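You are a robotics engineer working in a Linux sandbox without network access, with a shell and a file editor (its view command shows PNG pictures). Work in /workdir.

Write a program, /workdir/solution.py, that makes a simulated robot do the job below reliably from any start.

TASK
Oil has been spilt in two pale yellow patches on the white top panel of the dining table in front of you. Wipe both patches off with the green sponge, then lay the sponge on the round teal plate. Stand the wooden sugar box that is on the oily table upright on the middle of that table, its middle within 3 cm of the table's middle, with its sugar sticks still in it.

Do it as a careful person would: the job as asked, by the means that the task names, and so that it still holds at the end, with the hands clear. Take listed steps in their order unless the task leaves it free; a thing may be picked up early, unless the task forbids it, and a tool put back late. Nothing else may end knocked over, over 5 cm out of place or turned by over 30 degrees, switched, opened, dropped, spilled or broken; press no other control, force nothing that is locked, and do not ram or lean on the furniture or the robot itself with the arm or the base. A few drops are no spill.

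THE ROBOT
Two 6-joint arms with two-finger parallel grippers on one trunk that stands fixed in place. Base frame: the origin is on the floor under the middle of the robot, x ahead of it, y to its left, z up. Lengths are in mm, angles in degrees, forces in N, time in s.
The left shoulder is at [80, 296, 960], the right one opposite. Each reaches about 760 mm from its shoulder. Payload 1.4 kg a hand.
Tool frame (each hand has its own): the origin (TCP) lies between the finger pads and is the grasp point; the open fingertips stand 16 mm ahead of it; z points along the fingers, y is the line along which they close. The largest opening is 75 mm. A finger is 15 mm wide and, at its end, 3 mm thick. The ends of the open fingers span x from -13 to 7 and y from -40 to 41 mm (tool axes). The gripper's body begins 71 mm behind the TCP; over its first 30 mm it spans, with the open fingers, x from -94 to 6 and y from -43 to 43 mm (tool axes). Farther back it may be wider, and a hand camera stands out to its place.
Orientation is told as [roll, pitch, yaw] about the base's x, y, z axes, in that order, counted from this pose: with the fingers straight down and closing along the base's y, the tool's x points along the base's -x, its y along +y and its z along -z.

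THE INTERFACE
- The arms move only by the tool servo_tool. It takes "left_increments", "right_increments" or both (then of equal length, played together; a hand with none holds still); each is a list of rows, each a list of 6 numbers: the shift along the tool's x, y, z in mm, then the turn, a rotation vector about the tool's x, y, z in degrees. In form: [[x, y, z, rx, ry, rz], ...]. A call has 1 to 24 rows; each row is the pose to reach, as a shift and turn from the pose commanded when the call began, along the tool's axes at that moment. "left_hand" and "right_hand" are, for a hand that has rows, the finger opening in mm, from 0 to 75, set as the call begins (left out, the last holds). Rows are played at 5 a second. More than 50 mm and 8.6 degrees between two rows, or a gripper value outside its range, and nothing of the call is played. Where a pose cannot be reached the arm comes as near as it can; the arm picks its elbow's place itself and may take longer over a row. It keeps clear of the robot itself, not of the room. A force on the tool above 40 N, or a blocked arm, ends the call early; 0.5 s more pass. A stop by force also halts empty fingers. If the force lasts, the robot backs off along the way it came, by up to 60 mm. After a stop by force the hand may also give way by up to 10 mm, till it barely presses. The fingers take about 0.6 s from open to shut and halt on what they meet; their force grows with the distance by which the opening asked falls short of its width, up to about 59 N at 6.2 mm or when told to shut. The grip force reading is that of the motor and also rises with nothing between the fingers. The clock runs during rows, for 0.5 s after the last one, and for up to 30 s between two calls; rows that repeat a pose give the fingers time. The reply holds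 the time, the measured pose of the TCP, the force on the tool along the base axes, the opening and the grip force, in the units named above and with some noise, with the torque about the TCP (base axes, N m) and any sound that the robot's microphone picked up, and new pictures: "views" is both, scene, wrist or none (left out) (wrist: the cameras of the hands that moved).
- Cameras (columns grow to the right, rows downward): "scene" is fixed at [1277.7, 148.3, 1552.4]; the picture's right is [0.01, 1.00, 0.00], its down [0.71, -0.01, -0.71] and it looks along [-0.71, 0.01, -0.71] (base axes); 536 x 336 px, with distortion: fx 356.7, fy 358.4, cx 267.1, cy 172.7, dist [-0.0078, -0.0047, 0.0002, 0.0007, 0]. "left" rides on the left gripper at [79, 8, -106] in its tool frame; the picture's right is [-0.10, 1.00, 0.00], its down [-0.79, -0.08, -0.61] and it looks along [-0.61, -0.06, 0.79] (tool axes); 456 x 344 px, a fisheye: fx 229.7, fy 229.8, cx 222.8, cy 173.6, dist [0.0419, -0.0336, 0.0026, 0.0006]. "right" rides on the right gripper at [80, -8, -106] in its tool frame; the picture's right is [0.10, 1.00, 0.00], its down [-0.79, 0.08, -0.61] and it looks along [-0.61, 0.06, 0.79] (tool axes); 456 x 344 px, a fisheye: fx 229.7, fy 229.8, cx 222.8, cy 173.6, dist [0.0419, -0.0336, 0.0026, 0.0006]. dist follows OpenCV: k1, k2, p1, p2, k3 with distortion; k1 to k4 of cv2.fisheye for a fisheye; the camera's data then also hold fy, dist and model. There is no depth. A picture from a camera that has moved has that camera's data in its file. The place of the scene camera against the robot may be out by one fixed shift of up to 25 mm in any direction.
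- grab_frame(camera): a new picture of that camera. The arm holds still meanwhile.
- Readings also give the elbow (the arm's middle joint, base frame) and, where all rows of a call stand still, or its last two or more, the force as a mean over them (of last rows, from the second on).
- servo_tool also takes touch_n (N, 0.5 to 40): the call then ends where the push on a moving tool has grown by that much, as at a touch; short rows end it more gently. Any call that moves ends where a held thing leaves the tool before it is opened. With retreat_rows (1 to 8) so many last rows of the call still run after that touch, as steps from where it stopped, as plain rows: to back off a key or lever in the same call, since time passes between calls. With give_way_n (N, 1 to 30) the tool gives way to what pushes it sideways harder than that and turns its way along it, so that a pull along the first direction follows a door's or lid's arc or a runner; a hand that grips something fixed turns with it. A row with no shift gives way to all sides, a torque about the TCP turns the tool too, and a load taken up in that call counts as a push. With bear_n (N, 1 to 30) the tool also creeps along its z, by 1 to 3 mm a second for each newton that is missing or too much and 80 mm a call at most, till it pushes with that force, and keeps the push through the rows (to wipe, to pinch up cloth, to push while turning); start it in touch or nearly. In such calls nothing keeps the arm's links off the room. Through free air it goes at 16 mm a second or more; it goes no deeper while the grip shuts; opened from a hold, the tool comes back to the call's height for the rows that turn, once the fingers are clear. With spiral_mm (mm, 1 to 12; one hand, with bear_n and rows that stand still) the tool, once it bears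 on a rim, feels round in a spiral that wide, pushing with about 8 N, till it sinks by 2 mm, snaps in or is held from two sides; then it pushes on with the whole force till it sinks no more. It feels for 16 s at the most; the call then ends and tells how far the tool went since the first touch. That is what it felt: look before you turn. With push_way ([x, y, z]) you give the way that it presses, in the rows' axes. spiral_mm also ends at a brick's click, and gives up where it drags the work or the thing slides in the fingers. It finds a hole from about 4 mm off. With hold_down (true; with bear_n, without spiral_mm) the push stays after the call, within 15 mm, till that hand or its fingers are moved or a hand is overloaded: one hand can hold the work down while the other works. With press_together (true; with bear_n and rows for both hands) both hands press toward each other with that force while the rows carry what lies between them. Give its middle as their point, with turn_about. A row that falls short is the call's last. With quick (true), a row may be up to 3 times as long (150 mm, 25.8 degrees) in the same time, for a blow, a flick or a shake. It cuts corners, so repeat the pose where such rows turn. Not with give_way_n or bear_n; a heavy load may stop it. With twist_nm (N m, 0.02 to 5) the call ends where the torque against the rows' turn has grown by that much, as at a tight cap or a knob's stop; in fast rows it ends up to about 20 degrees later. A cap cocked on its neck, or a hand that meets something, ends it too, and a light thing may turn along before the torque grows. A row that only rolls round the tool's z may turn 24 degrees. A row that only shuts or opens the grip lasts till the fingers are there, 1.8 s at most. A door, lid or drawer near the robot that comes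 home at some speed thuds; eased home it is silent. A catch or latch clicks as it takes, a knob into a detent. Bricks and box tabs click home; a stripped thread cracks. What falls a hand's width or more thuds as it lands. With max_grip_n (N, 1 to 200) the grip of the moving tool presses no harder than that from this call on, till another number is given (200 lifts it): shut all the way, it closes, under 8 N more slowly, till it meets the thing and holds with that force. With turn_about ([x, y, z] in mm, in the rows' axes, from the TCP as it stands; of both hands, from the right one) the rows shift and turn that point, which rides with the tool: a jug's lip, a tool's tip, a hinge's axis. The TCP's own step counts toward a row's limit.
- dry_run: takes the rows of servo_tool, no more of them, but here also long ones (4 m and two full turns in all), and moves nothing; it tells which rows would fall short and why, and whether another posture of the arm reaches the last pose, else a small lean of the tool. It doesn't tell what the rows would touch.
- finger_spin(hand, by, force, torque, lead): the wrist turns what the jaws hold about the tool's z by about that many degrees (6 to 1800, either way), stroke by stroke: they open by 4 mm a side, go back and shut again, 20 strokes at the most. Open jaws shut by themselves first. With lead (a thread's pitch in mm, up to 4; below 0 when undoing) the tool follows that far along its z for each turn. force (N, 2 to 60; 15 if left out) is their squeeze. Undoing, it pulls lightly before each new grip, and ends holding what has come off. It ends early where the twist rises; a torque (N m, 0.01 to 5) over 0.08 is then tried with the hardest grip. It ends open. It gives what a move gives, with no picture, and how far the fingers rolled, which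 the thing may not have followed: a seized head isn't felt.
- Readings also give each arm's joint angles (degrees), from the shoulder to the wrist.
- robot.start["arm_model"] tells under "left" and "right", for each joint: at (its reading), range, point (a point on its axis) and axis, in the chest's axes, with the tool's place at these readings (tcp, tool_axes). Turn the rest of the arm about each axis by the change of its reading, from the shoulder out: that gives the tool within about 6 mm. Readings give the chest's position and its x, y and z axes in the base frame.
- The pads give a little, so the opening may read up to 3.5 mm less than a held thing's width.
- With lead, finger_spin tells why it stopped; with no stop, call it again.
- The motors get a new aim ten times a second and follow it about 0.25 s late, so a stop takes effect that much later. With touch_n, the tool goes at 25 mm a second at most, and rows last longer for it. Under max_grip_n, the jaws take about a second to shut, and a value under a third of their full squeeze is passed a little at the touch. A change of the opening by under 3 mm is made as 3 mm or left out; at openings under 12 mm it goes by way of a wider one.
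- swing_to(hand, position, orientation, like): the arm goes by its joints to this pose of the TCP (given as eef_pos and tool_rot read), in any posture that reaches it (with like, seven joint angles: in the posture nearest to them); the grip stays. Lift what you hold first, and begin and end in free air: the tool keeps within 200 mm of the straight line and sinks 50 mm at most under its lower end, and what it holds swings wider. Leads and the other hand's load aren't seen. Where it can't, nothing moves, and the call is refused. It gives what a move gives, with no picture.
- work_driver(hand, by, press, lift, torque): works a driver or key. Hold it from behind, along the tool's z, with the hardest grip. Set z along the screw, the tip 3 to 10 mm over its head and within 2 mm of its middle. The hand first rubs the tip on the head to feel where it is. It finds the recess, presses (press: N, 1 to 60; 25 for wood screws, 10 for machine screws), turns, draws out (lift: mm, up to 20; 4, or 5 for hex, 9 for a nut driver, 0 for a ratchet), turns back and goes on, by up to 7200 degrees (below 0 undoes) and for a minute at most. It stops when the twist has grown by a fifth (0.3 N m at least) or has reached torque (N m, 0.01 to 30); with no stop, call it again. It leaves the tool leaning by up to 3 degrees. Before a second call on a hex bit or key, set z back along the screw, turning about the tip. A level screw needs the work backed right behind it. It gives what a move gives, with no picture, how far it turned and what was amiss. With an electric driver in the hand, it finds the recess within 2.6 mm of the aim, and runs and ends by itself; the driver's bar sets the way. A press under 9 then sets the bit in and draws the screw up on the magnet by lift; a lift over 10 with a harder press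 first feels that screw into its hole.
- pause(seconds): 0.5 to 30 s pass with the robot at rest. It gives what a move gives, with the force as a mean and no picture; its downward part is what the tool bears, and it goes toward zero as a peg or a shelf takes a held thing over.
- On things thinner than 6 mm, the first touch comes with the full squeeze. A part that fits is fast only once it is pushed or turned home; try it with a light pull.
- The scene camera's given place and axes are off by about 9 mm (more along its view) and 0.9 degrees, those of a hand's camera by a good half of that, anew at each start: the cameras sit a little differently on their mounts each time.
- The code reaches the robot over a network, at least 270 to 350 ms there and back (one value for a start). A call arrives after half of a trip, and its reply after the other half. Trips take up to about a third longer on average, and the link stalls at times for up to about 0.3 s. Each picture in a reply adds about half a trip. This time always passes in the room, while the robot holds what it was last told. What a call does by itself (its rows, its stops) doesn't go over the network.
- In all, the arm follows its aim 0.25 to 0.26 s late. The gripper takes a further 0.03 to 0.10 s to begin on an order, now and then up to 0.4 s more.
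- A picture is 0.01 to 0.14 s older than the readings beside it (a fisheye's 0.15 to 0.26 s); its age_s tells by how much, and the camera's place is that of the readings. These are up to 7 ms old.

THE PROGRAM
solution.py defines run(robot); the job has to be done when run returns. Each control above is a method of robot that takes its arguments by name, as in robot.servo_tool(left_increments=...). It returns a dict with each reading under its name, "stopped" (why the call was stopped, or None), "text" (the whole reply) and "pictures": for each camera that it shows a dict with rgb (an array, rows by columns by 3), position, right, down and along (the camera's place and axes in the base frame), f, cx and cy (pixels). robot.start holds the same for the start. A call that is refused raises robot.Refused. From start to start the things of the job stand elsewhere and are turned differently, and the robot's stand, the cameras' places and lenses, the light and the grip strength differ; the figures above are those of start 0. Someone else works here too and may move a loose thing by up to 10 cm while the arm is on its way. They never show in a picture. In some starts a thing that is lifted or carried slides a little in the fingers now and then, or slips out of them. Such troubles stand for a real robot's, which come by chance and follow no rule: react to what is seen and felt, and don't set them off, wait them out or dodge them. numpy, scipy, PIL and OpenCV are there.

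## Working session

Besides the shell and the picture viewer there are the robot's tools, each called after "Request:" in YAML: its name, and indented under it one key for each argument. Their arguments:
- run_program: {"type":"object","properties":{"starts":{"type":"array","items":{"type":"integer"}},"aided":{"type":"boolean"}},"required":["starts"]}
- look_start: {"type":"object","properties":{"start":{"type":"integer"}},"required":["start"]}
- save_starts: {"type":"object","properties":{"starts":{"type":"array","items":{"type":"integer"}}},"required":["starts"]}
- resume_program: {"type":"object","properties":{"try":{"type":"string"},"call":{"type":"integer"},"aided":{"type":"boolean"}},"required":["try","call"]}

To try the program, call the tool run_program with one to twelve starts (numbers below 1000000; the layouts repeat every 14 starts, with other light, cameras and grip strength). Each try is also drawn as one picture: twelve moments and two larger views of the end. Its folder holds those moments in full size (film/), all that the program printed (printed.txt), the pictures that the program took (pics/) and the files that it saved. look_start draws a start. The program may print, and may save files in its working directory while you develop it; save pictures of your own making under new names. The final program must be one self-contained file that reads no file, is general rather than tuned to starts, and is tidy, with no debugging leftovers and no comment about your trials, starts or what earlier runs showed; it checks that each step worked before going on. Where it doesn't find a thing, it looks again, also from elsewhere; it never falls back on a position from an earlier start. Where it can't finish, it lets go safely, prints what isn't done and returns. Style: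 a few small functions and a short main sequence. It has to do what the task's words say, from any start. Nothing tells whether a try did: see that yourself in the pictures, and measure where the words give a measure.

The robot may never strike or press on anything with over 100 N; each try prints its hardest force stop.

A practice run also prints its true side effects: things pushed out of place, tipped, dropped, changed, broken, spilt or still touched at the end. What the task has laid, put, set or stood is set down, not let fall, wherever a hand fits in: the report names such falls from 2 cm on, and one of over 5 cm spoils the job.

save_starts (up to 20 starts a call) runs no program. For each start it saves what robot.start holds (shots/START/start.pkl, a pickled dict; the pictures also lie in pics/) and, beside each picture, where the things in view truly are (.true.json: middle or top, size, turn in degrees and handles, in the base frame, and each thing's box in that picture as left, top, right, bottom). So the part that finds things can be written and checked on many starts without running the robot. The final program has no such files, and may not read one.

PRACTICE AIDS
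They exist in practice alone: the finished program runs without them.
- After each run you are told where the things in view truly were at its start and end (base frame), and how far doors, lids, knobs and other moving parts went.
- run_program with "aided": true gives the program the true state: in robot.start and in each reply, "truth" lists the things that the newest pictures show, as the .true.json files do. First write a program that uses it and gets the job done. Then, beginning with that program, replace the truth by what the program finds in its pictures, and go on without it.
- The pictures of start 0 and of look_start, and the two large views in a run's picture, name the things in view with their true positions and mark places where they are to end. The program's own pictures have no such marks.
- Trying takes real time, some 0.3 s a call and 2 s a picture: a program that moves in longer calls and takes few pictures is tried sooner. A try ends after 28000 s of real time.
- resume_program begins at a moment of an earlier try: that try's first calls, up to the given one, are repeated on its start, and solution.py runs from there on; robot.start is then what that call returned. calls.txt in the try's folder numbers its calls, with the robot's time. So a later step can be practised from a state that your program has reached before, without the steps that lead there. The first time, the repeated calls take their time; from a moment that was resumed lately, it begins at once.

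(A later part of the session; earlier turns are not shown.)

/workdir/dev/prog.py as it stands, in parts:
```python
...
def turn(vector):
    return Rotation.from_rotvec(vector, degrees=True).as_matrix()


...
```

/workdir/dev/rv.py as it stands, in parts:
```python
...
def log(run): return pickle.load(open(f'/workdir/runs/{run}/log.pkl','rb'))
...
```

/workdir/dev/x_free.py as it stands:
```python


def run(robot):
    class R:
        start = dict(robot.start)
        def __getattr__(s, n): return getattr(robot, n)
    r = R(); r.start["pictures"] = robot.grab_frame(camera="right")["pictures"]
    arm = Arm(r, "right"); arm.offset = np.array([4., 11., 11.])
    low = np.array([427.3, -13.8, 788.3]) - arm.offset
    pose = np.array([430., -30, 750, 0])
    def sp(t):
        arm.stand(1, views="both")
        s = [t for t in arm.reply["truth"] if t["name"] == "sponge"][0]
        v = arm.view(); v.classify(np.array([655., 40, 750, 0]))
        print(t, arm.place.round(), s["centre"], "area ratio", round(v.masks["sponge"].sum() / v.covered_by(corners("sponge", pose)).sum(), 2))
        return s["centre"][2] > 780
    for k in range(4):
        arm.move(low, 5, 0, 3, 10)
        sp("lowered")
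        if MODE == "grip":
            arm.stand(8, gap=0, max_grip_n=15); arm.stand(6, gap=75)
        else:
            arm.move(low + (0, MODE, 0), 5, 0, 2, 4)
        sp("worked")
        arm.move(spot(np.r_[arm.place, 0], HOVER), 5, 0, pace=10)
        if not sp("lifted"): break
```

```bash
cd /workdir/dev; cat > t_cling.py <<'E'
from rv import *
import sys,os
for run in sys.argv[1:]:
    run=run.rstrip('/').split('/')[-1]
    if not os.path.exists(f'/workdir/runs/{run}/log.pkl'): continue
    L=log(run)
    def sp(i):
        for t in L[i][2].get('truth') or []:
            if t['name']=='sponge': return np.array(t['centre']),t
        return None,None
    for i,(n,k,r) in enumerate(L):
        if n!='servo_tool' or k.get('max_grip_n',200)>100: continue
        s='left' if 'left_increments' in k else 'right'
        def rel(j):
            c,t=sp(j)
            if c is None or s+'_eef_pos' not in L[j][2]: return None
            R=prog.turn(prog.UP*L[j][2][s+'_tool_rot'][2]); return ((c-L[j][2][s+'_eef_pos'])@R).round().astype(int)
        j=next((j for j in range(i+1,len(L)) if L[j][1].get(s+'_hand')==75),None)
        if j is None or rel(i) is None or j+1>=len(L): continue
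        gaps=[L[q][2][s+'_finger_gap'] for q in range(i,j) if s+'_finger_gap' in L[q][2]]
        jj=max(q for q in range(i,j) if s+'_finger_gap' in L[q][2])
        c0,c1,c2=sp(jj)[0],sp(j)[0],sp(j+1)[0]
        if c0 is None or c1 is None or c2 is None: continue
        print(run[:3],run[9:],s[0],f"pitch {-r[s+'_tool_rot'][1]:.0f} gap {gaps[0]:.0f}>{gaps[min(2,len(gaps)-1)]:.0f}>{gaps[-1]:.0f} F{r[s+'_grip_force']:.0f} pre {rel(i-1)} grip {rel(i)} end {rel(jj)} open {rel(j)} mv_open {np.linalg.norm(c1-c0):.0f} mv_rise {np.linalg.norm(c2-c1):.0f} n{j-i}")
E
python3 t_cling.py ../runs/01[0-9]* ../runs/03*
```

```text
012 2 r pitch 35 gap 27>26>26 F10 pre [ 10  -6 -18] grip [  8  -5 -20] end [ 10  -7 -22] open [ 10  -6 -25] mv_open 2 mv_rise 0 n55
012 2 l pitch 10 gap 32>30>30 F9 pre [ 13   4 -17] grip [ 14   4 -18] end [ 11   0 -17] open [ 10   0 -18] mv_open 4 mv_rise 0 n7
012 4 r pitch 39 gap 27>25>25 F9 pre [ 10   0 -11] grip [  7   1 -13] end [  8   1 -19] open [ 10   0 -15] mv_open 2 mv_rise 0 n53
012 5 r pitch 30 gap 29>26>26 F10 pre [ 10  -2 -20] grip [  9  -5 -21] end [  3 -12 -27] open [  3 -11 -31] mv_open 2 mv_rise 0 n56
012 6 r pitch 20 gap 31>28>28 F9 pre [ 13  -6 -22] grip [ 13  -5 -20] end [  2 -18 -25] open [  2 -18 -24] mv_open 1 mv_rise 0 n55
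012 7 r pitch 21 gap 30>27>27 F9 pre [  9   3 -13] grip [  6   2 -14] end [ 12   0 -18] open [ 13   0 -14] mv_open 1 mv_rise 0 n54
012 8 r pitch 38 gap 32>29>29 F9 pre [ 10   0 -12] grip [ 11   1 -12] end [ 11   1 -18] open [17  1 -4] mv_open 2 mv_rise 0 n58
013 10 r pitch 31 gap 6>6>6 F11 pre [ 11   1 -15] grip [  8   7 -17] end [  8   7 -17] open [ 12   3 -19] mv_open 5 mv_rise 0 n1
013 10 r pitch 30 gap 28>26>26 F9 pre [10  3 -8] grip [ 9  4 -9] end [  9   5 -12] open [10  6 -9] mv_open 2 mv_rise 1 n55
013 10 l pitch 10 gap 32>29>29 F9 pre [ 12  -2 -16] grip [ 10  -2 -16] end [ 11   1 -18] open [ 12   0 -18] mv_open 3 mv_rise 0 n8
013 11 r pitch 38 gap 31>28>28 F9 pre [  9 -11 -18] grip [  7 -11 -20] end [ 10 -13 -20] open [ 11 -13 -23] mv_open 1 mv_rise 2 n55
013 11 l pitch 10 gap 33>29>29 F9 pre [ 16  13 -21] grip [ 17  13 -19] end [ 10   3 -19] open [ 10   3 -20] mv_open 3 mv_rise 0 n7
013 12 r pitch 31 gap 29>26>26 F9 pre [  9   0 -11] grip [  7   3 -12] end [  9   4 -17] open [ 13   4 -10] mv_open 2 mv_rise 0 n56
013 14 r pitch 34 gap 34>31>31 F10 pre [  9 -11 -19] grip [  8 -13 -20] end [ 12 -13 -21] open [ 13 -12 -17] mv_open 2 mv_rise 2 n56
013 14 l pitch 10 gap 33>29>29 F9 pre [ 14   5 -17] grip [ 12   5 -18] end [ 11   0 -18] open [ 12   0 -18] mv_open 3 mv_rise 0 n7
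013 15 r pitch 31 gap 31>28>28 F9 pre [ 10  -5 -16] grip [  7  -5 -18] end [  3  -9 -22] open [  6  -9 -16] mv_open 2 mv_rise 0 n54
013 26 r pitch 31 gap 30>28>29 F10 pre [10  0 -9] grip [  9   3 -10] end [ 12   4 -15] open [14  4 -7] mv_open 2 mv_rise 0 n57
013 28 r pitch 34 gap 34>31>31 F9 pre [  8 -10 -20] grip [  7 -12 -20] end [ 11 -14 -21] open [ 12 -13 -16] mv_open 1 mv_rise 1 n56
013 28 l pitch 5 gap 33>30>30 F10 pre [ 13   3 -18] grip [ 14   6 -18] end [ 12  -1 -18] open [ 11  -1 -17] mv_open 3 mv_rise 0 n8
013 38 r pitch 31 gap 28>25>24 F9 pre [ 9  2 -9] grip [ 8  5 -9] end [  7   6 -13] open [  9   7 -10] mv_open 3 mv_rise 6 n53
013 38 l pitch 5 gap 32>29>29 F10 pre [  7  -2 -17] grip [  7  -2 -19] end [  8   0 -19] open [  6   0 -21] mv_open 4 mv_rise 0 n7
013 45 r pitch 39 gap 22>12>12 F10 pre [  9   4 -15] grip [  7   2 -16] end [  9   7 -25] open [  8  28 -28] mv_open 21 mv_rise 1 n3
013 45 r pitch 39 gap 27>24>22 F10 pre [ 10   0 -11] grip [  7   2 -14] end [  8   2 -16] open [ 12   1 -10] mv_open 3 mv_rise 0 n62
013 52 r pitch 30 gap 31>28>28 F9 pre [11  4 -7] grip [11  4 -6] end [10  5 -9] open [13  6 -4] mv_open 2 mv_rise 0 n53
013 52 l pitch 10 gap 32>30>30 F9 pre [ 10  -1 -17] grip [  9  -2 -16] end [ 10   0 -16] open [  9   0 -19] mv_open 3 mv_rise 0 n7
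013 54 r pitch 31 gap 27>25>25 F10 pre [  7   0 -12] grip [  6   3 -13] end [  8   6 -18] open [ 11   5 -10] mv_open 3 mv_rise 0 n56
013 9 r pitch 30 gap 29>27>27 F9 pre [ 10   1 -15] grip [  9   2 -14] end [  9  -1 -22] open [  9  -1 -25] mv_open 2 mv_rise 0 n55
016 12 r pitch 30 gap 27>24>23 F10 pre [  8   0 -12] grip [  7   4 -12] end [  9   5 -20] open [ 12   3 -13] mv_open 3 mv_rise 1 n55
016 60 r pitch 39 gap 28>26>26 F9 pre [ 11   1 -11] grip [  8   1 -13] end [  9   1 -21] open [ 13   0 -12] mv_open 2 mv_rise 0 n54
016 61 r pitch 30 gap 34>31>32 F9 pre [ 12  -6 -16] grip [  9  -6 -15] end [  2 -11 -22] open [  3 -10 -24] mv_open 1 mv_rise 0 n55
016 62 r pitch 20 gap 34>30>30 F9 pre [ 12  -6 -18] grip [ 11  -5 -17] end [  0 -17 -23] open [  0 -17 -19] mv_open 2 mv_rise 0 n55
016 63 r pitch 20 gap 34>31>30 F9 pre [  7   4 -12] grip [  8   3 -10] end [ 13   0 -16] open [17  0 -5] mv_open 2 mv_rise 0 n60
016 64 r pitch 38 gap 31>28>28 F9 pre [ 11   2 -12] grip [ 10   3 -13] end [ 10   0 -17] open [ 12   0 -19] mv_open 2 mv_rise 0 n57
016 65 r pitch 31 gap 30>27>28 F9 pre [  7   0 -13] grip [  7   1 -14] end [  6   0 -20] open [  7  -1 -23] mv_open 2 mv_rise 0 n56
016 68 r pitch 30 gap 32>30>30 F9 pre [13  2 -8] grip [12  3 -7] end [ 14   4 -13] open [16  4 -5] mv_open 2 mv_rise 0 n53
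017 67 r pitch 38 gap 31>28>28 F9 pre [ 25 -11 -19] grip [ 25 -12 -18] end [ 30 -13 -20] open [ 29 -12 -24] mv_open 2 mv_rise 0 n55
017 67 l pitch 10 gap 34>30>30 F9 pre [ 30  13 -18] grip [ 28  13 -18] end [ 24   2 -19] open [ 24   2 -19] mv_open 4 mv_rise 0 n7
017 72 r pitch 31 gap 32>29>29 F10 pre [ 26  -6 -15] grip [ 23  -5 -16] end [ 24  -7 -18] open [ 24  -7 -21] mv_open 2 mv_rise 0 n53
017 72 l pitch 5 gap 36>34>34 F9 pre [ 28   3 -17] grip [ 30   1 -14] end [ 27   0 -13] open [ 27   0 -16] mv_open 3 mv_rise 0 n7
017 73 r pitch 35 gap 29>27>27 F9 pre [ 27   1 -10] grip [ 26   1 -11] end [ 26   2 -14] open [30  2 -8] mv_open 2 mv_rise 0 n57
034 140 r pitch 34 gap 32>29>29 F9 pre [  9 -10 -21] grip [  8 -13 -21] end [ 10 -14 -23] open [ 13 -11 -18] mv_open 2 mv_rise 1 n57
034 140 l pitch 5 gap 36>32>32 F9 pre [ 10   2 -15] grip [ 11   5 -14] end [  9  -2 -14] open [ 12  -2 -14] mv_open 3 mv_rise 0 n7
034 151 r pitch 38 gap 32>29>30 F9 pre [ 26 -10 -17] grip [ 24 -12 -18] end [ 28 -15 -20] open [ 28 -14 -22] mv_open 1 mv_rise 0 n56
034 151 l pitch 9 gap 35>33>33 F9 pre [ 14  14 -18] grip [ 15  13 -16] end [ 10   2 -14] open [ 11   1 -17] mv_open 3 mv_rise 0 n8
034 209 r pitch 35 gap 31>28>28 F9 pre [ 11  -3 -14] grip [  8  -1 -14] end [ 11  -4 -17] open [ 10  -4 -19] mv_open 2 mv_rise 0 n55
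034 209 l pitch 10 gap 31>28>28 F9 pre [ 11  10 -19] grip [  9  10 -21] end [  8   0 -21] open [  9  -1 -22] mv_open 3 mv_rise 0 n7
034 218 r pitch 38 gap 31>28>28 F9 pre [  7   1 -11] grip [  6   3 -12] end [  7   0 -17] open [ 10   0 -10] mv_open 2 mv_rise 0 n58
034 224 l pitch 5 gap 34>33>33 F10 pre [ 12   5 -17] grip [ 13   6 -16] end [ 11  -1 -14] open [ 11  -2 -17] mv_open 3 mv_rise 0 n7
034 292 r pitch 31 gap 28>25>24 F9 pre [  9   1 -12] grip [  7   4 -13] end [ 10   5 -19] open [ 14   4 -11] mv_open 3 mv_rise 0 n56
036 202 r pitch 26 gap 31>28>28 F10 pre [ 11  -6 -21] grip [ 10  -6 -21] end [ -1 -18 -25] open [  3 -18 -18] mv_open 0 mv_rise 0 n59
036 208 r pitch 35 gap 27>24>24 F9 pre [  7   0 -11] grip [  6   3 -12] end [  8   4 -17] open [  9   2 -15] mv_open 2 mv_rise 0 n62
036 208 l pitch 5 gap 20>12>12 F9 pre [ 18  11 -18] grip [ 17  11 -21] end [ 17  18 -31] open [ 17  15 -42] mv_open 10 mv_rise 1 n2
036 208 l pitch 5 gap 15>15>15 F9 pre [ 14  12 -19] grip [ 13  14 -24] end [ 13  14 -24] open [ 13  15 -23] mv_open 2 mv_rise 1 n1
036 208 l pitch 4 gap 32>29>29 F10 pre [ 14  11 -19] grip [ 13   7 -19] end [  3  10 -21] open [  2  11 -23] mv_open 4 mv_rise 0 n8
036 213 r pitch 35 gap 32>29>29 F9 pre [ 9  0 -8] grip [  8   2 -10] end [ 10   1 -13] open [  9   2 -13] mv_open 1 mv_rise 0 n66
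036 216 r pitch 20 gap 33>30>29 F9 pre [ 11  -5 -20] grip [ 11  -5 -18] end [ -2 -20 -23] open [  2 -20 -15] mv_open 1 mv_rise 0 n61
036 216 l pitch 5 gap 30>0>0 F9 pre [ 13   0 -17] grip [ 14   6 -18] end [ 19  16 -48] open [ 19  16 -48] mv_open 0 mv_rise 0 n4
036 217 r pitch 20 gap 32>30>30 F10 pre [  7   6 -10] grip [  7   3 -10] end [ 12   2 -16] open [ 13   1 -14] mv_open 2 mv_rise 0 n65
036 221 r pitch 38 gap 32>31>31 F9 pre [  7 -12 -18] grip [  8 -11 -18] end [ 13 -14 -20] open [ 13 -14 -22] mv_open 1 mv_rise 1 n57
036 221 l pitch 5 gap 34>31>31 F9 pre [ 17  13 -18] grip [ 16  13 -19] end [ 11   3 -18] open [  9   2 -18] mv_open 2 mv_rise 0 n7
036 224 r pitch 39 gap 32>30>30 F9 pre [  8 -12 -22] grip [  9 -12 -21] end [ 11 -14 -23] open [ 13 -11 -17] mv_open 1 mv_rise 0 n61
036 224 l pitch 15 gap 34>31>31 F9 pre [ 14   4 -17] grip [ 14   6 -16] end [ 12  -1 -15] open [ 12  -1 -16] mv_open 3 mv_rise 0 n8
036 236 r pitch 35 gap 29>28>27 F9 pre [12  2 -9] grip [ 11   4 -10] end [ 12   5 -15] open [15  0 -8] mv_open 5 mv_rise 1 n63
036 236 l pitch 4 gap 16>7>7 F10 pre [ 17  12 -19] grip [ 16  11 -22] end [ 18  18 -31] open [ 15  14 -42] mv_open 10 mv_rise 0 n2
036 236 l pitch 5 gap 3>3>3 F18 pre [ 17  13 -21] grip [ 17  27 -23] end [ 17  27 -23] open [ 18  57 -23] mv_open 23 mv_rise 18 n1
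036 236 l pitch 4 gap 20>10>10 F10 pre [ 18  11 -18] grip [ 18  13 -20] end [ 20  17 -31] open [ 17  10 -48] mv_open 18 mv_rise 0 n2
036 236 l pitch 5 gap 6>6>6 F17 pre [ 17  13 -16] grip [ 16  21 -23] end [ 16  21 -23] open [ 16  46 -25] mv_open 16 mv_rise 8 n1
036 236 l pitch 5 gap 22>16>12 F10 pre [ 16  12 -14] grip [ 16  11 -17] end [ 11  20 -32] open [ -1   1 -68] mv_open 43 mv_rise 0 n4
037 300 r pitch 20 gap 31>28>28 F10 pre [ 10  -6 -20] grip [  8  -5 -19] end [ -4 -20 -24] open [ -1 -19 -20] mv_open 1 mv_rise 0 n56
037 301 r pitch 20 gap 32>28>29 F9 pre [  8   5 -12] grip [  7   2 -13] end [ 12   0 -17] open [ 13   0 -16] mv_open 1 mv_rise 0 n57
037 302 r pitch 39 gap 29>26>26 F9 pre [  7   1 -13] grip [  6   2 -14] end [  7   0 -20] open [ 10   0 -13] mv_open 2 mv_rise 0 n58
037 303 r pitch 31 gap 32>29>29 F10 pre [ 10   3 -11] grip [  8   2 -12] end [  7  -1 -19] open [  7   0 -22] mv_open 2 mv_rise 0 n56
037 304 r pitch 31 gap 26>8>8 F9 pre [ 8  2 -9] grip [  5   4 -11] end [  5  21 -23] open [  6  28 -29] mv_open 9 mv_rise 0 n4
037 304 r pitch 31 gap 29>26>26 F10 pre [10  4 -7] grip [ 6  5 -8] end [  6   5 -11] open [ 8  7 -6] mv_open 2 mv_rise 41 n54
037 304 l pitch 5 gap 35>32>32 F9 pre [ 11   0 -13] grip [  8  -1 -12] end [  7   1 -12] open [  7   0 -14] mv_open 3 mv_rise 0 n7
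037 305 r pitch 39 gap 31>28>28 F10 pre [  7 -11 -17] grip [  6 -10 -19] end [  9 -13 -20] open [ 10 -12 -23] mv_open 1 mv_rise 0 n55
037 305 l pitch 5 gap 34>31>31 F10 pre [ 14  14 -17] grip [ 13  13 -18] end [  8   2 -17] open [  6   2 -18] mv_open 4 mv_rise 0 n9
037 306 r pitch 31 gap 27>24>10 F10 pre [  9   1 -12] grip [  8   3 -12] end [  9  17 -26] open [  9  19 -31] mv_open 6 mv_rise 0 n26
037 306 r pitch 30 gap 32>29>29 F9 pre [ 11   4 -10] grip [ 10   5 -11] end [ 12   4 -14] open [ 15   3 -10] mv_open 2 mv_rise 0 n33
037 307 r pitch 34 gap 30>26>26 F8 pre [  9  -3 -14] grip [  8  -1 -16] end [  9  -4 -18] open [  9  -3 -21] mv_open 2 mv_rise 0 n56
037 307 l pitch 10 gap 33>30>30 F9 pre [ 10  13 -18] grip [ 11  10 -17] end [  9   0 -18] open [  9   0 -20] mv_open 3 mv_rise 0 n9
037 308 r pitch 34 gap 32>31>31 F9 pre [  9 -12 -22] grip [  9 -12 -20] end [ 11 -13 -21] open [ 14 -11 -15] mv_open 1 mv_rise 0 n56
037 308 l pitch 10 gap 34>31>31 F9 pre [ 10   6 -16] grip [ 10   6 -17] end [  8  -1 -17] open [  8  -1 -18] mv_open 3 mv_rise 0 n7
037 309 r pitch 30 gap 32>30>30 F9 pre [ 12  -5 -14] grip [ 11  -6 -16] end [  6 -11 -20] open [  7 -11 -17] mv_open 2 mv_rise 0 n55
037 310 r pitch 35 gap 32>30>30 F9 pre [  8  -7 -15] grip [  7  -3 -16] end [ 10  -7 -17] open [  9  -6 -19] mv_open 1 mv_rise 0 n55
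037 310 l pitch 5 gap 34>31>31 F10 pre [ 11   3 -17] grip [ 10   2 -16] end [  9   0 -15] open [  9   0 -16] mv_open 3 mv_rise 0 n7
037 311 r pitch 39 gap 30>27>27 F9 pre [ 5 -1 -9] grip [  5   1 -10] end [  5   1 -13] open [  8   1 -10] mv_open 2 mv_rise 0 n60
```

```bash
cd /workdir; for r in runs/00* runs/010* runs/011* runs/014*; do echo "$r: $(grep -h -o "gap [0-9.]* [0-9.]*N.*max_grip_n[^,}]*" $r/printed.txt | head -3 | tr '\n' '|' | cut -c1-200)"; done; grep -n "max_grip\|grip_n" dev/exp*.py dev/prog_v1.py dev/x_free.py | cut -c1-220; grep -n '"sponge": Hold' dev/prog_v*.py; sed -n 1,60p runs/002_start1/printed.txt | cut -c1-220
```

```text
runs/002_start1: 
runs/002_start15: 
runs/005_start1: 
runs/006_start0: gap 0.0 0.1N 0 {'max_grip_n': 15|gap 32.3 8.5N 0 {'max_grip_n': 15|
runs/006_start1: gap 31.1 8.4N 0 {'max_grip_n': 15|
runs/006_start3: gap 32.2 8.9N 0 {'max_grip_n': 15|
runs/007_start1: gap 31.2 8.9N 0 {'max_grip_n': 15|gap 5.5 58.4N 0 {'max_grip_n': 200|
runs/007_start3: gap 27.0 10.1N 0 {'max_grip_n': 15|gap 5.6 55.9N 0 {'max_grip_n': 200|
runs/008_start3: 
runs/009_start0: gap 33.2 8.7N 0 {'max_grip_n': 15|gap 31.2 9.1N 0 {'max_grip_n': 15|gap 5.5 58.8N 0 {'max_grip_n': 200|
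runs/009_start13: gap 32.1 9.3N 0 {'max_grip_n': 15|gap 33.7 9.3N 0 {'max_grip_n': 15|gap 5.6 54.2N 0 {'max_grip_n': 200|
runs/009_start2: gap 27.0 9.2N 0 {'max_grip_n': 15|gap 34.7 9.1N 0 {'max_grip_n': 15|gap 5.6 56.8N 0 {'max_grip_n': 200|
runs/009_start3: gap 27.6 9.9N 0 {'max_grip_n': 15|gap 5.6 56.4N 0 {'max_grip_n': 200|
runs/010_start0: 
runs/011_start0: 
runs/014_start11: gap 5.6 58.9N 0 {'max_grip_n': 200|
runs/014_start12: gap 5.7 55.8N 0 {'max_grip_n': 200|
dev/prog_v1.py:347:    arm.hold_still(8, gap=0, max_grip_n=15 if name == "sponge" else 200)
dev/x_free.py:21:            arm.stand(8, gap=0, max_grip_n=15); arm.stand(6, gap=75)
dev/prog_v2.py:30:    "sponge": Hold([(-8, 0, 27)], 15, (16, 48), 5),
dev/prog_v3.py:33:    "sponge": Hold([([-8], PITCHES), ([-24, 12], PITCHES)], 0, 24.5, 75, 15, (16, 48), 5),
dev/prog_v4.py:33:    "sponge": Hold([([-8], PITCHES), ([-24, 12], PITCHES)], 0, 24.5, 75, 15, (16, 48), 5),
{'sponge': {'name': 'sponge', 'centre': [450.0, -150.0, 766.0], 'corners': [[495.0, -120.0, 753.0], [405.0, -120.0, 753.0], [405.0, -180.0, 753.0], [495.0, -180.0, 753.0]], 'top_z': 782.0}, 'teal plate': {'name': 'teal p
right [ 330 -130  960] err [-1.2 -0.1 -0.3] [ 0.3 -0.1  0.1] F [-3.6, -2.4, -1.2] None 3.9
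clock: 3.9
left_eef_pos: [348.2, 184.4, 962.0]
left_tool_rot: [-0.5, 0.0, 0.0]
left_contact_force: [0.4, 0.6, 0.4]
left_mean force: [-0.12, -0.02, 0.17]
left_ft_torque: [-0.02, 0.02, 0.01]
left_finger_gap: 75.0
left_grip_force: 0.0
left_joint angles: [19.0, 17.4, 0.0, 88.5, 73.9, 89.5, 18.9]
left_elbow: [154.0, 268.0, 1212.2]
right_eef_pos: [328.8, -130.1, 959.7]
right_tool_rot: [0.3, -0.1, 0.1]
right_contact_force: [-3.6, -2.4, -1.2]
right_mean force: [-5.34, -3.29, -2.51]
right_ft_torque: [0.01, -0.02, 0.01]
right_finger_gap: 75.0
right_grip_force: 0.0
right_joint angles: [28.4, 18.4, 0.0, 87.7, 73.7, 89.8, 28.4]
right_elbow: [151.1, -250.9, 1211.1]
right joints allow a turn about the tool's z of: [90.0, -150.0]
chest position: [0.1, -0.1, 960.1]
chest axes: [[1.0, 0.0, 0.0], [0.0, 1.0, 0.0], [0.0, 0.0, 1.0]]
right [ 350 -130  900] err [-0.2  0.  -0.8] [-0.2  0.6  0.2] F [2.9, 1.5, -0.1] None 5.8
right [ 350 -130  900] err [ 0.3 -0.9 -1.3] [-0.1  0.7  0.1] F [2.9, 1.3, 1.0] None 8.0
right [ 380 -130  900] err [ 0.4 -1.2 -2. ] [ 0.   0.7 -0.4] F [3.4, 1.5, 0.8] None 10.2
right [ 420 -130  850] err [-3.3 -1.6  0.4] [-0.2  0.3 -0.3] F [-3.9, -0.7, 0.8] None 12.2
right [ 420 -130  830] err [1.3 1.2 3.9] [ 0.2 -0.4 -0.3] F [0.3, 0.8, 2.9] None 14.1
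right [ 420 -125  830] err [-0.5 -2.1  0.9] [-0.  -0.1 -0.1] F [-1.9, -2.1, 1.7] None 15.9
right [ 420 -135  830] err [-1.2  0.7 -2.2] [-0.2  0.4 -0.3] F [1.3, 1.6, -1.4] None 17.6
right [ 420 -135  850] err [-3.7 -2.  -6.3] [-0.5  0.7 -0.4] F [-1.0, 0.6, -2.4] None 19.4
right [500 -60 850] err [-0.5  1.3  3.6] [ 0.2 -0.5 -0.1] F [-2.8, -1.0, 0.1] None 22.0
right [640 -70 830] err [0.8 1.5 6.6] [ 0.2 -0.8  0.3] F [-8.9, -3.3, 0.9] None 24.5
right [400 100 850] err [-0.4 -2.  -7.8] [-1.   0.7  0.1] F [2.5, 3.5, -1.7] None 28.5
right [ 300 -350  950] err [-1.1  3.3 -0.5] [ 0.1 -0.3  0.1] F [-1.9, 1.4, -1.9] None 33.8
left [350 150 940] err [ 0.  -0.4 -2.2] [-0.2  0.6  0.1] F [2.1, -1.0, 1.5] None 35.6
left [450 200 900] err [ 1.5 -0.9  6.1] [-0.5 -0.5  0.1] F [-1.7, -1.0, 0.9] None 38.0
left [560 220 870] err [-3.3 -0.5  2. ] [-0.   0.4  0.3] F [-4.4, 0.4, 0.1] None 40.3
left [400   0 850] err [1.3 1.3 3. ] [-0.3 -0.1  0.8] F [-3.8, 3.8, 0.0] None 44.0
left hand would fall short: row 1 (row 1: the arm is stretched; short by 104.0 mm and 0.0 degrees; no clear posture reaches the last pose from here)
```

```bash
cd /workdir; cat dev/prog.py dev/rec.py > solution.py; echo 'HOLDS["sponge"] = HOLDS["sponge"]._replace(force=10, gap=(16, 58))' >> solution.py; tail -3 solution.py
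```

```text
        _pickle.dump(_LOG, open("log.pkl", "wb"))
        print(" " * 2600 + "end")
HOLDS["sponge"] = HOLDS["sponge"]._replace(force=10, gap=(16, 58))
```

Request:
run_program:
  starts: [304,306,45,10,300,305]
  aided: true

```text
start 304: the program ran to its end; ended at 226 s after 131 calls; force stops 0; side effects: none; picture: runs/038_start304/film.png
truly, at the start (base frame, mm): sponge middle [450.0, -150.0, 766.0]; teal plate middle [345.0, 287.0, 758.0], turned -107.0 degrees; wooden sugar box middle [626.0, 212.0, 777.0], turned 0.0 degrees; first dining table top [605.0, 40.0, 750.0], turned 0.0 degrees; sugar stick middle [626.0, 212.0, 759.0], turned 0.0 degrees; sugar stick middle [626.0, 237.0, 759.0], turned 0.0 degrees; sugar stick middle [626.0, 187.0, 759.0], turned 0.0 degrees
truly, at the end (base frame, mm): sponge middle [352.0, 286.0, 772.0]; teal plate middle [345.0, 287.0, 758.0], turned -107.0 degrees; wooden sugar box middle [602.0, 36.0, 777.0], turned -1.0 degrees; first dining table top [605.0, 40.0, 750.0], turned 0.0 degrees
                                                                                                                                                                                                                                                                                                                                                                                                                                                                                                                                                                                                                                                                                                                                                                                                                                                                                                                                                                                                                                                                                                                                                                                                                                                                                                                                     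                                                                                                                                                                                                                                                                                                                                                                                                                                                                                                                                                                                                                                                                                                                                                                                                                                                                                                                                                                                                                                                                                                                                                                                                                                                           end

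start 306: the program ran to its end; ended at 188 s after 102 calls; force stops 0; side effects: none; picture: runs/038_start306/film.png
truly, at the start (base frame, mm): sponge middle [450.0, -150.0, 766.0]; teal plate middle [398.0, 176.0, 758.0], turned 92.0 degrees; wooden sugar box middle [640.0, 180.0, 777.0], turned 0.0 degrees; first dining table top [605.0, 40.0, 750.0], turned 0.0 degrees; sugar stick middle [640.0, 180.0, 759.0], turned 0.0 degrees; sugar stick middle [640.0, 155.0, 759.0], turned 0.0 degrees; sugar stick middle [640.0, 205.0, 759.0], turned 0.0 degrees
truly, at the end (base frame, mm): sponge middle [388.0, 181.0, 772.0]; teal plate middle [398.0, 176.0, 758.0], turned 92.0 degrees; wooden sugar box middle [606.0, 49.0, 777.0], turned 2.0 degrees; first dining table top [605.0, 40.0, 750.0], turned 0.0 degrees
                                                                                                                                                                                                                                                                                                                                                                                                                                                                                                                                                                                                                                                                                                                                                                                                                                                                                                                                                                                                                                                                                                                                                                                                                                                                                                                                                                                                                                                                                                                                                                                                  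                                                                                                                                                                                                                                                                                                                                                                                                                                                                                                                                                                                                                                                                                                                                                                                                                                                                                                                                                                                              end

start 45: the program ran to its end; ended at 195 s after 107 calls; force stops 0; side effects: none; picture: runs/038_start45/film.png
truly, at the start (base frame, mm): sponge middle [500.0, -150.0, 766.0]; teal plate middle [406.0, 141.0, 758.0], turned -93.0 degrees; wooden sugar box middle [679.0, 273.0, 777.0], turned 0.0 degrees; first dining table top [655.0, 40.0, 750.0], turned 0.0 degrees
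truly, at the end (base frame, mm): sponge middle [406.0, 148.0, 772.0]; teal plate middle [406.0, 141.0, 758.0], turned -94.0 degrees; wooden sugar box middle [656.0, 42.0, 777.0], turned 1.0 degrees; first dining table top [655.0, 40.0, 750.0], turned 0.0 degrees
                                                                                                                                                                                                                                                                                                                                                                                                                                                                                                                                                                                                                                                                                                                                                                                                                                                                                                                                                                                                                                                                                                                                                                                                                                                                                                                                                                                                                                                                                                                                                                                                                                                                                                                                                                                                                                                                                                                                                                                                                                                                                                                                                                                                                      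                                                                                                                                                                                                                                                                                                                                                                          end

start 10: the program ran to its end; ended at 231 s after 131 calls; force stops 0; side effects: none; picture: runs/038_start10/film.png
truly, at the start (base frame, mm): sponge middle [450.0, -150.0, 766.0]; teal plate middle [345.0, 287.0, 758.0], turned -107.0 degrees; wooden sugar box middle [626.0, 212.0, 777.0], turned 0.0 degrees; first dining table top [605.0, 40.0, 750.0], turned 0.0 degrees; sugar stick middle [626.0, 187.0, 759.0], turned 0.0 degrees; sugar stick middle [626.0, 212.0, 759.0], turned 0.0 degrees; sugar stick middle [626.0, 237.0, 759.0], turned 0.0 degrees
truly, at the end (base frame, mm): sponge middle [342.0, 286.0, 772.0]; teal plate middle [345.0, 287.0, 758.0], turned -107.0 degrees; wooden sugar box middle [603.0, 35.0, 777.0], turned 0.0 degrees; first dining table top [605.0, 40.0, 750.0], turned 0.0 degrees
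                                                                                                                                                                                                                                                                                                                                                                                                                                                                                                                                                                                                                                                                                                                                                                                                                                                                                                                                                                                                                                                                                                                                                                                                                                                                                                                                                                                                                                                                                                                                                                                                                                                                                                                                                                                                                                                                                                                                                                                                                                                                                                                                                                                                                                                                                                                                                                                                                                                                                                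                                                                                                end

start 300: the program ran to its end; ended at 204 s after 113 calls; force stops 0; side effects: none; picture: runs/038_start300/film.png
truly, at the start (base frame, mm): sponge middle [400.0, -200.0, 766.0]; teal plate middle [313.0, 165.0, 758.0], turned 66.0 degrees; wooden sugar box middle [537.0, 142.0, 777.0], turned 0.0 degrees; first dining table top [555.0, -10.0, 750.0], turned 0.0 degrees; sugar stick middle [537.0, 117.0, 759.0], turned 0.0 degrees; sugar stick middle [537.0, 142.0, 759.0], turned 0.0 degrees; sugar stick middle [537.0, 167.0, 759.0], turned 0.0 degrees
truly, at the end (base frame, mm): sponge middle [306.0, 152.0, 772.0]; teal plate middle [313.0, 165.0, 758.0], turned 66.0 degrees; wooden sugar box middle [557.0, -5.0, 777.0], turned -7.0 degrees; first dining table top [555.0, -10.0, 750.0], turned 0.0 degrees
                                                                                                                                                                                                                                                                                                                                                                                                                                                                                                                                                                                                                                                                                                                                                                                                                                                                                                                                                                                                                                                                                                                                                                                                                                                                                                                                                                                                                                                                                          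                                                                                                                                                                                                                                                                                                                                                                                                                                                                                                                                                                                                                                                                                                                                                                                                                                                                                                                                                                                                                                                                                                      end

start 305: the program ran to its end; ended at 247 s after 138 calls; force stops 0; side effects: none; picture: runs/038_start305/film.png
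truly, at the start (base frame, mm): sponge middle [388.0, -77.0, 766.0]; teal plate middle [395.0, 261.0, 758.0], turned -14.0 degrees; wooden sugar box middle [674.0, 167.0, 777.0], turned 0.0 degrees; first dining table top [655.0, 40.0, 750.0], turned 0.0 degrees; sugar stick middle [674.0, 192.0, 759.0], turned 0.0 degrees; sugar stick middle [674.0, 167.0, 759.0], turned 0.0 degrees; sugar stick middle [674.0, 142.0, 759.0], turned 0.0 degrees
truly, at the end (base frame, mm): sponge middle [393.0, 247.0, 772.0]; teal plate middle [395.0, 261.0, 758.0], turned -14.0 degrees; wooden sugar box middle [656.0, 42.0, 777.0], turned -1.0 degrees; first dining table top [655.0, 40.0, 750.0], turned 0.0 degrees
                                                                                                                                                                                                                                                                                                                                                                                                                                                                                                                                                                                                                                                                                                                                                                                                                                                                                                                                                                                                                                                                                                                                                                                                                                                                                                                                                                                                                                                                                                                                                                                                                                                                                                                                              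                                                                                                                                                                                                                                                                                                                                                                                                                                                                                                                                                                                                                                                                                                                                                                                                                                                  end
```

```bash
cd /workdir/dev; export OMP_NUM_THREADS=1 OPENBLAS_NUM_THREADS=1; python3 t_cling.py ../runs/038*; python3 jumps.py ../runs/038*; grep -H -E "Setback|Not done|Traceback|STOPPED" ../runs/038*/printed.txt | cut -c1-200; grep -c "## wipe$" ../runs/038*/printed.txt; cut -c1-170 ../runs/038_start306/printed.txt | sed -n 22,75p
```

```text
038 10 r pitch 30 gap 39>36>36 F7 pre [11  3 -7] grip [ 8  4 -7] end [ 7  5 -8] open [10  7 -3] mv_open 1 mv_rise 0 n56
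038 10 l pitch 5 gap 46>43>43 F6 pre [ 10  -4 -12] grip [  9  -3 -12] end [ 11   0 -12] open [ 11   0 -13] mv_open 3 mv_rise 0 n7
038 300 r pitch 21 gap 40>37>37 F6 pre [  9  -7 -20] grip [  7  -5 -20] end [ -6 -19 -22] open [ -4 -19 -19] mv_open 1 mv_rise 0 n55
038 304 r pitch 30 gap 39>36>37 F6 pre [ 9  3 -7] grip [ 8  5 -7] end [ 8  5 -8] open [ 9  6 -6] mv_open 1 mv_rise 0 n55
038 304 l pitch 10 gap 44>41>41 F6 pre [ 11  -2 -14] grip [  9  -2 -14] end [ 10   0 -14] open [  9   0 -17] mv_open 4 mv_rise 0 n7
038 305 r pitch 38 gap 41>38>38 F6 pre [  6 -12 -18] grip [  5 -11 -18] end [  9 -13 -18] open [ 10 -13 -20] mv_open 1 mv_rise 1 n56
038 305 l pitch 5 gap 48>45>45 F6 pre [ 13  12 -17] grip [ 14  13 -13] end [  8   3 -11] open [  7   0 -11] mv_open 3 mv_rise 0 n7
038 306 r pitch 30 gap 38>35>36 F6 pre [ 11   2 -10] grip [  9   4 -11] end [ 11   5 -16] open [ 12   4 -14] mv_open 1 mv_rise 0 n56
038 45 r pitch 39 gap 39>36>36 F6 pre [ 8  0 -9] grip [  7   2 -10] end [  8   2 -12] open [11  1 -5] mv_open 1 mv_rise 0 n58
038_start10
038_start300 102:slide ar box -28 z780 gap5.0
038_start304 34:slide sponge 8 z767 gap36.7 36:slide sponge -9 z768 gap36.5
038_start305
038_start306
038_start45
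../runs/038_start10/printed.txt:2
../runs/038_start300/printed.txt:2
../runs/038_start304/printed.txt:2
../runs/038_start305/printed.txt:2
../runs/038_start306/printed.txt:2
../runs/038_start45/printed.txt:2
    offset right [6.2 7.5 1.3] clip 0.0
  8 t15.3 r n3 [ 420.3 -157.9  822.9] [0.0, -30.4, 2.0] F[-0.3, 0.9, 2.1] gap 75.1 0.0N 75  
  9 t16.6 r n2 [ 422.9 -161.1  808. ] [-0.1, -29.8, 1.8] F[-0.5, 0.4, 1.6] gap 75.1 0.1N 75  
  10 t18.3 r n4 [ 427.9 -159.6  783. ] [-0.4, -29.7, 2.3] F[-1.9, 0.2, 2.4] gap 75.1 0.1N 75  
  11 t19.4 r n1 [ 430.4 -160.   783.7] [-0.1, -30.1, 2.1] F[-1.9, -0.9, 0.4] gap 75.1 0.1N 75  
  12 t20.8 r n2 [ 432.6 -159.6  774.2] [0.1, -29.6, 2.3] F[-4.5, -0.2, 1.6] gap 75.1 0.1N 75  
  13 t25.8 r n8 [ 436.7 -158.4  776.3] [0.3, -30.3, 2.0] F[-1.9, -0.8, 2.1] gap 38.4 6.4N 0 {'max_grip_n': 10} 
    [14] scene  sponge [ 444 -156   -1] 0.64 plate [382 166   0] 0.59 box [628 173   2] 0.95 table [594.1  35.    0.9] 
## wipe
  15 t29.1 r n3 [ 432.1 -160.4  784. ] [-0.3, -28.9, 2.4] F[0.3, 0.2, -2.0] gap 35.4 6.1N   
  16 t30.5 r n2 [ 436.6 -157.4  794.8] [-0.1, -29.5, 2.4] F[1.2, 0.6, -1.8] gap 35.4 5.8N   
  17 t33.6 r n11 [ 594.1 -108.9  808.5] [-0.1, -31.6, 23.2] F[-10.9, -3.5, 0.5] gap 35.4 6.2N   
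  18 t34.8 r n1 [ 592.5 -110.5  795.2] [-0.4, -30.1, 24.3] F[-12.9, -4.3, 1.4] gap 35.4 5.9N   
  19 t36.2 r n3 [ 587.4 -111.6  784.1] [0.0, -29.8, 24.2] F[6.2, 1.6, 0.6] gap 35.4 6.2N   
  20 t39.2 r n10 [ 590.5 -110.5  777.8] [0.0, -30.8, 24.3] F[-0.6, 0.0, 4.2] gap 35.7 7.1N  {'bear_n': 3.0} 
  21 t41.4 r n7 [577.3 -60.6 776.9] [-1.4, -32.8, 23.9] F[-0.5, -1.7, 4.3] gap 35.7 6.7N  {'bear_n': 3.0} 
  22 t42.7 r n2 [572.9 -48.6 776.3] [-1.5, -33.1, 23.9] F[-3.6, -4.2, 4.6] gap 35.7 7.0N  {'bear_n': 3.0} 
  23 t45.1 r n7 [589.  -77.6 775.4] [2.8, -33.7, 23.9] F[-2.5, 0.1, 5.3] gap 35.7 6.6N  {'bear_n': 3.0} 
  24 t46.6 r n3 [ 601.5 -102.   774.4] [2.9, -34.1, 24.1] F[-6.2, 0.9, 6.1] gap 35.7 6.9N  {'bear_n': 3.0} 
  25 t48.9 r n7 [594.3 -80.4 773. ] [-2.5, -34.5, 23.9] F[2.1, -2.4, 5.1] gap 35.7 7.4N  {'bear_n': 3.0} 
  26 t50.7 r n4 [580.4 -43.  773.4] [-2.3, -35.1, 23.7] F[1.4, -3.2, 4.6] gap 35.7 7.4N  {'bear_n': 3.0} 
  27 t53.0 r n7 [590.  -61.2 771.2] [4.1, -35.3, 24.1] F[-6.1, 1.3, 6.1] gap 35.7 6.8N  {'bear_n': 3.0} 
  28 t54.9 r n5 [ 611.6 -104.7  772.3] [3.3, -36.0, 24.2] F[-5.6, 1.0, 5.5] gap 35.7 7.0N  {'bear_n': 3.0} 
  29 t56.6 r n4 [608.5 -94.9 770.6] [0.4, -36.1, 24.1] F[4.4, 0.6, 5.2] gap 35.7 8.0N  {'bear_n': 3.0} 
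  30 t58.1 r n3 [605.9 -88.  770.6] [-2.8, -36.1, 24.0] F[7.8, -0.5, 5.5] gap 35.7 7.5N  {'bear_n': 3.0} 
  31 t59.4 r n2 [600.8 -75.6 770.6] [-3.8, -36.4, 23.9] F[3.5, -3.0, 5.9] gap 35.7 7.7N  {'bear_n': 3.0} 
  32 t60.6 r n2 [593.2 -70.4 773.8] [-3.3, -35.2, 24.1] F[3.4, -1.9, 2.2] gap 35.7 7.3N   
  33 t62.0 r n2 [578.7 -66.4 778.8] [-1.5, -32.4, 24.2] F[2.4, -0.9, -0.2] gap 35.7 7.0N   
  34 t63.4 r n2 [564.7 -68.4 783.5] [-0.5, -28.9, 24.2] F[-5.5, -3.1, -1.4] gap 35.4 6.4N   
  35 t64.7 r n2 [562.  -67.3 800.7] [-0.2, -28.2, 24.2] F[-0.1, -1.1, -2.0] gap 35.4 6.2N   
    [36] scene  sponge [566 -47  20] 0.87 plate [381 164   3] 0.45 box [658 203  90] 0.53 table [594.1  35.    0.9] 
## wipe
  37 t67.1 r n1 [563.5 -65.1 800.7] [0.0, -30.4, 23.9] F[10.7, 4.9, -1.8] gap 35.4 6.0N   
  38 t68.1 r n1 [562.2 -66.2 797.3] [0.0, -30.3, 23.9] F[5.3, 2.7, -0.1] gap 35.4 5.7N   
  39 t70.6 r n8 [443.7 -64.1 793. ] [0.1, -29.4, 36.4] F[6.5, 2.4, -3.4] gap 35.4 6.3N   
  40 t71.9 r n2 [438.8 -66.1 784. ] [0.4, -30.4, 37.0] F[3.0, 2.7, -1.2] gap 35.4 6.0N   
  41 t74.8 r n10 [444.5 -62.2 776.6] [0.0, -32.3, 37.3] F[-3.2, -1.8, 4.4] gap 35.7 6.6N  {'bear_n': 3.0} 
  42 t77.1 r n7 [417.8 -14.1 776.1] [-1.5, -34.4, 37.7] F[-0.9, -4.5, 5.7] gap 35.7 7.3N  {'bear_n': 3.0} 
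  43 t78.1 r n1 [414.   -8.4 775.7] [-1.9, -34.6, 37.6] F[0.3, -3.0, 5.2] gap 35.7 6.6N  {'bear_n': 3.0} 
  44 t80.4 r n7 [437.8 -34.9 774. ] [2.8, -35.2, 37.4] F[-4.7, 0.5, 5.9] gap 35.7 7.3N  {'bear_n': 3.0} 
  45 t81.9 r n3 [456.8 -54.3 773.5] [2.6, -35.8, 37.7] F[-5.8, 1.1, 5.7] gap 35.7 7.1N  {'bear_n': 3.0} 
  46 t84.1 r n7 [438.8 -25.1 773. ] [-2.9, -36.5, 37.9] F[1.4, -3.2, 5.2] gap 35.7 7.6N  {'bear_n': 3.0} 
  47 t85.8 r n4 [420.2  -0.9 772.7] [-2.8, -36.8, 37.6] F[-0.1, -3.9, 6.7] gap 35.7 7.4N  {'bear_n': 3.0} 
  48 t88.1 r n7 [439.4 -23.1 771.5] [3.7, -37.0, 37.5] F[-4.0, 0.6, 7.1] gap 35.7 7.2N  {'bear_n': 3.0} 
  49 t89.9 r n4 [464.2 -51.3 771.8] [3.1, -37.5, 37.7] F[-7.8, -0.8, 7.4] gap 35.7 7.1N  {'bear_n': 3.0} 
  50 t91.6 r n4 [458.2 -41.5 770.7] [-0.8, -37.4, 37.9] F[2.0, -0.5, 5.6] gap 35.7 7.7N  {'bear_n': 3.0} 
  51 t93.1 r n3 [453.6 -35.5 770.3] [-3.9, -37.6, 37.9] F[3.0, -1.6, 5.2] gap 35.7 7.5N  {'bear_n': 3.0} 
  52 t94.4 r n2 [443.9 -21.4 770.6] [-3.9, -37.9, 37.9] F[3.3, -2.5, 6.0] gap 35.7 7.8N  {'bear_n': 3.0} 
  53 t95.7 r n2 [432.7 -19.6 775. ] [-2.9, -36.1, 38.1] F[3.3, 2.0, 0.6] gap 35.7 7.2N   
  54 t96.9 r n2 [415.6 -24.4 781.4] [-0.9, -32.3, 37.8] F[4.8, 1.5, -1.6] gap 35.4 6.3N   
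  55 t98.2 r n2 [405.4 -28.1 794.5] [-0.4, -30.4, 37.7] F[0.7, 0.5, -2.3] gap 35.4 6.0N   
  56 t99.4 r n1 [403.5 -28.3 794. ] [0.1, -29.9, 37.5] F[-3.7, -3.3, -2.8] gap 35.4 6.3N   
  57 t102.3 r n10 [ 430.6 -167.9  796.1] [0.6, -30.1, 19.9] F[5.9, 3.7, -1.7] gap 35.4 5.8N   
  58 t103.4 r n1 [ 430.1 -171.8  794.8] [0.3, -29.9, 19.9] F[3.3, 1.0, -0.2] gap 35.4 6.4N   
```

```bash
cd /workdir; sed -i 's/0, 24.5, 75, 15, (16, 48), 5),/0, 24.5, 75, 10, (22, 56), 4),/' dev/prog.py; grep -n '"sponge": Hold' dev/prog.py; grep -n -E "^##|wrist sponge|offset|Setback|max_grip" runs/036_start236/printed.txt | sed -n '/put_down/,$p' | cut -c1-170 | head -70
```

```text
33:    "sponge": Hold([([-8], PITCHES), ([-24, 12], PITCHES)], 0, 24.5, 75, 10, (22, 56), 4),
142:## put_down
145:## release
150:    offset right [ 0.1 17.5  1.5] clip 0.01
154:## sponge_laid
155:## locate plate
162:    [93] wrist sponge [325.3 207.1 756.3  56.6] score 0.95
163:    offset left [37.9 -6.2  6. ] clip 0.0
171:    [96] wrist sponge [332.  200.1 755.2  56.7] score 0.95
172:    offset left [36.9 -6.4  8.8] clip 0.0
175:## locate -> [364.11690403 173.64606234 753.41735752   0.63395853]
176:## locate sponge
178:## locate -> [338.09160296 194.7373777  750.          58.76464976]
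179:## sponge_laid -> True
180:## box_centred
181:## locate box
183:## locate -> [637.4594044  163.35393235 750.           1.65683656]
184:## box_centred -> False
185:## centre_box
191:    offset left [9.1 3.7 8.8] clip 0.0
197:    offset left [13.1 10.8 10.8] clip 0.12
208:  115 t212.4 l n8 [631.5 216.2 795.5] [-0.2, -34.1, -2.2] F[-7.7, -0.1, 0.5] gap 5.5 56.0N 0 {'max_grip_n': 200} 
214:## put_down
217:## release
222:    offset left [13.1 10.8 10.8] clip 0.3
226:## box_centred
227:## locate box
229:## locate -> [608.61172809  28.57743858 750.           1.98253437]
230:## box_centred -> True
231:## sponge_laid
232:## locate plate
238:    [131] wrist sponge [357.7 182.6 754.1  56.8] score 0.96
240:    offset left [27.3 -5.6 13.1] clip 0.0
247:    [134] wrist sponge [343.  199.3 753.6  57.1] score 0.96
249:    offset left [24.4 -3.6 15.3] clip 0.0
252:## locate -> [377.28651375 166.8455229  751.25948324   7.72664873]
253:## locate sponge
255:## locate -> [338.80798546 193.40699502 750.          67.46601191]
256:## sponge_laid -> False
257:## lay_sponge
258:## locate plate
264:    [139] wrist sponge [345.6 197.6 753.2  56.5] score 0.97
266:    offset left [26.  -4.9 17. ] clip 0.0
273:    [142] wrist sponge [344.1 198.  753.   56.8] score 0.97
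275:    offset left [24.7 -4.4 18.6] clip 0.0
278:## locate -> [377.52083882 166.29615785 750.48363129   3.66109008]
279:## locate sponge
281:## locate -> [340.09363916 193.74135108 750.          56.69540941]
285:    [146] wrist sponge [340.1 201.3 752.4  56.4] score 0.96
286:    offset left [26.7  2.2 21. ] clip 0.0
291:    [148] wrist sponge [336.6 191.3 750.4  57. ] score 0.95
292:    offset left [25.2 -1.3 21.4] clip 0.03
299:  155 t290.0 l n8 [337.1 185.7 775. ] [-0.9, -4.5, 56.9] F[1.8, -0.5, 5.9] gap 16.5 9.6N 0 {'max_grip_n': 15} 
301:Setback: the sponge slipped out of the fingers
302:## let_go
303:## release
309:    offset left [25.2 -1.3 21.4] clip 0.02
313:## sponge_laid
314:## locate plate
320:    [164] wrist sponge [341.2 196.5 751.9  53.5] score 0.95
322:    offset left [24.5 -4.8 22.3] clip 0.0
329:    [167] wrist sponge [345.6 204.  751.5  52.4] score 0.95
331:    offset left [26.8 -2.1 23. ] clip 0.0
334:## locate -> [375.29486145 163.81562024 748.57619785   2.34204881]
335:## locate sponge
337:## locate -> [335.82521807 196.12853523 750.          56.20604332]
338:## sponge_laid -> False
339:## lay_sponge
340:## locate plate
346:    [172] wrist sponge [342.7 200.6 751.3  52.8] score 0.95
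348:    offset left [27.  -3.3 23.5] clip 0.0
```

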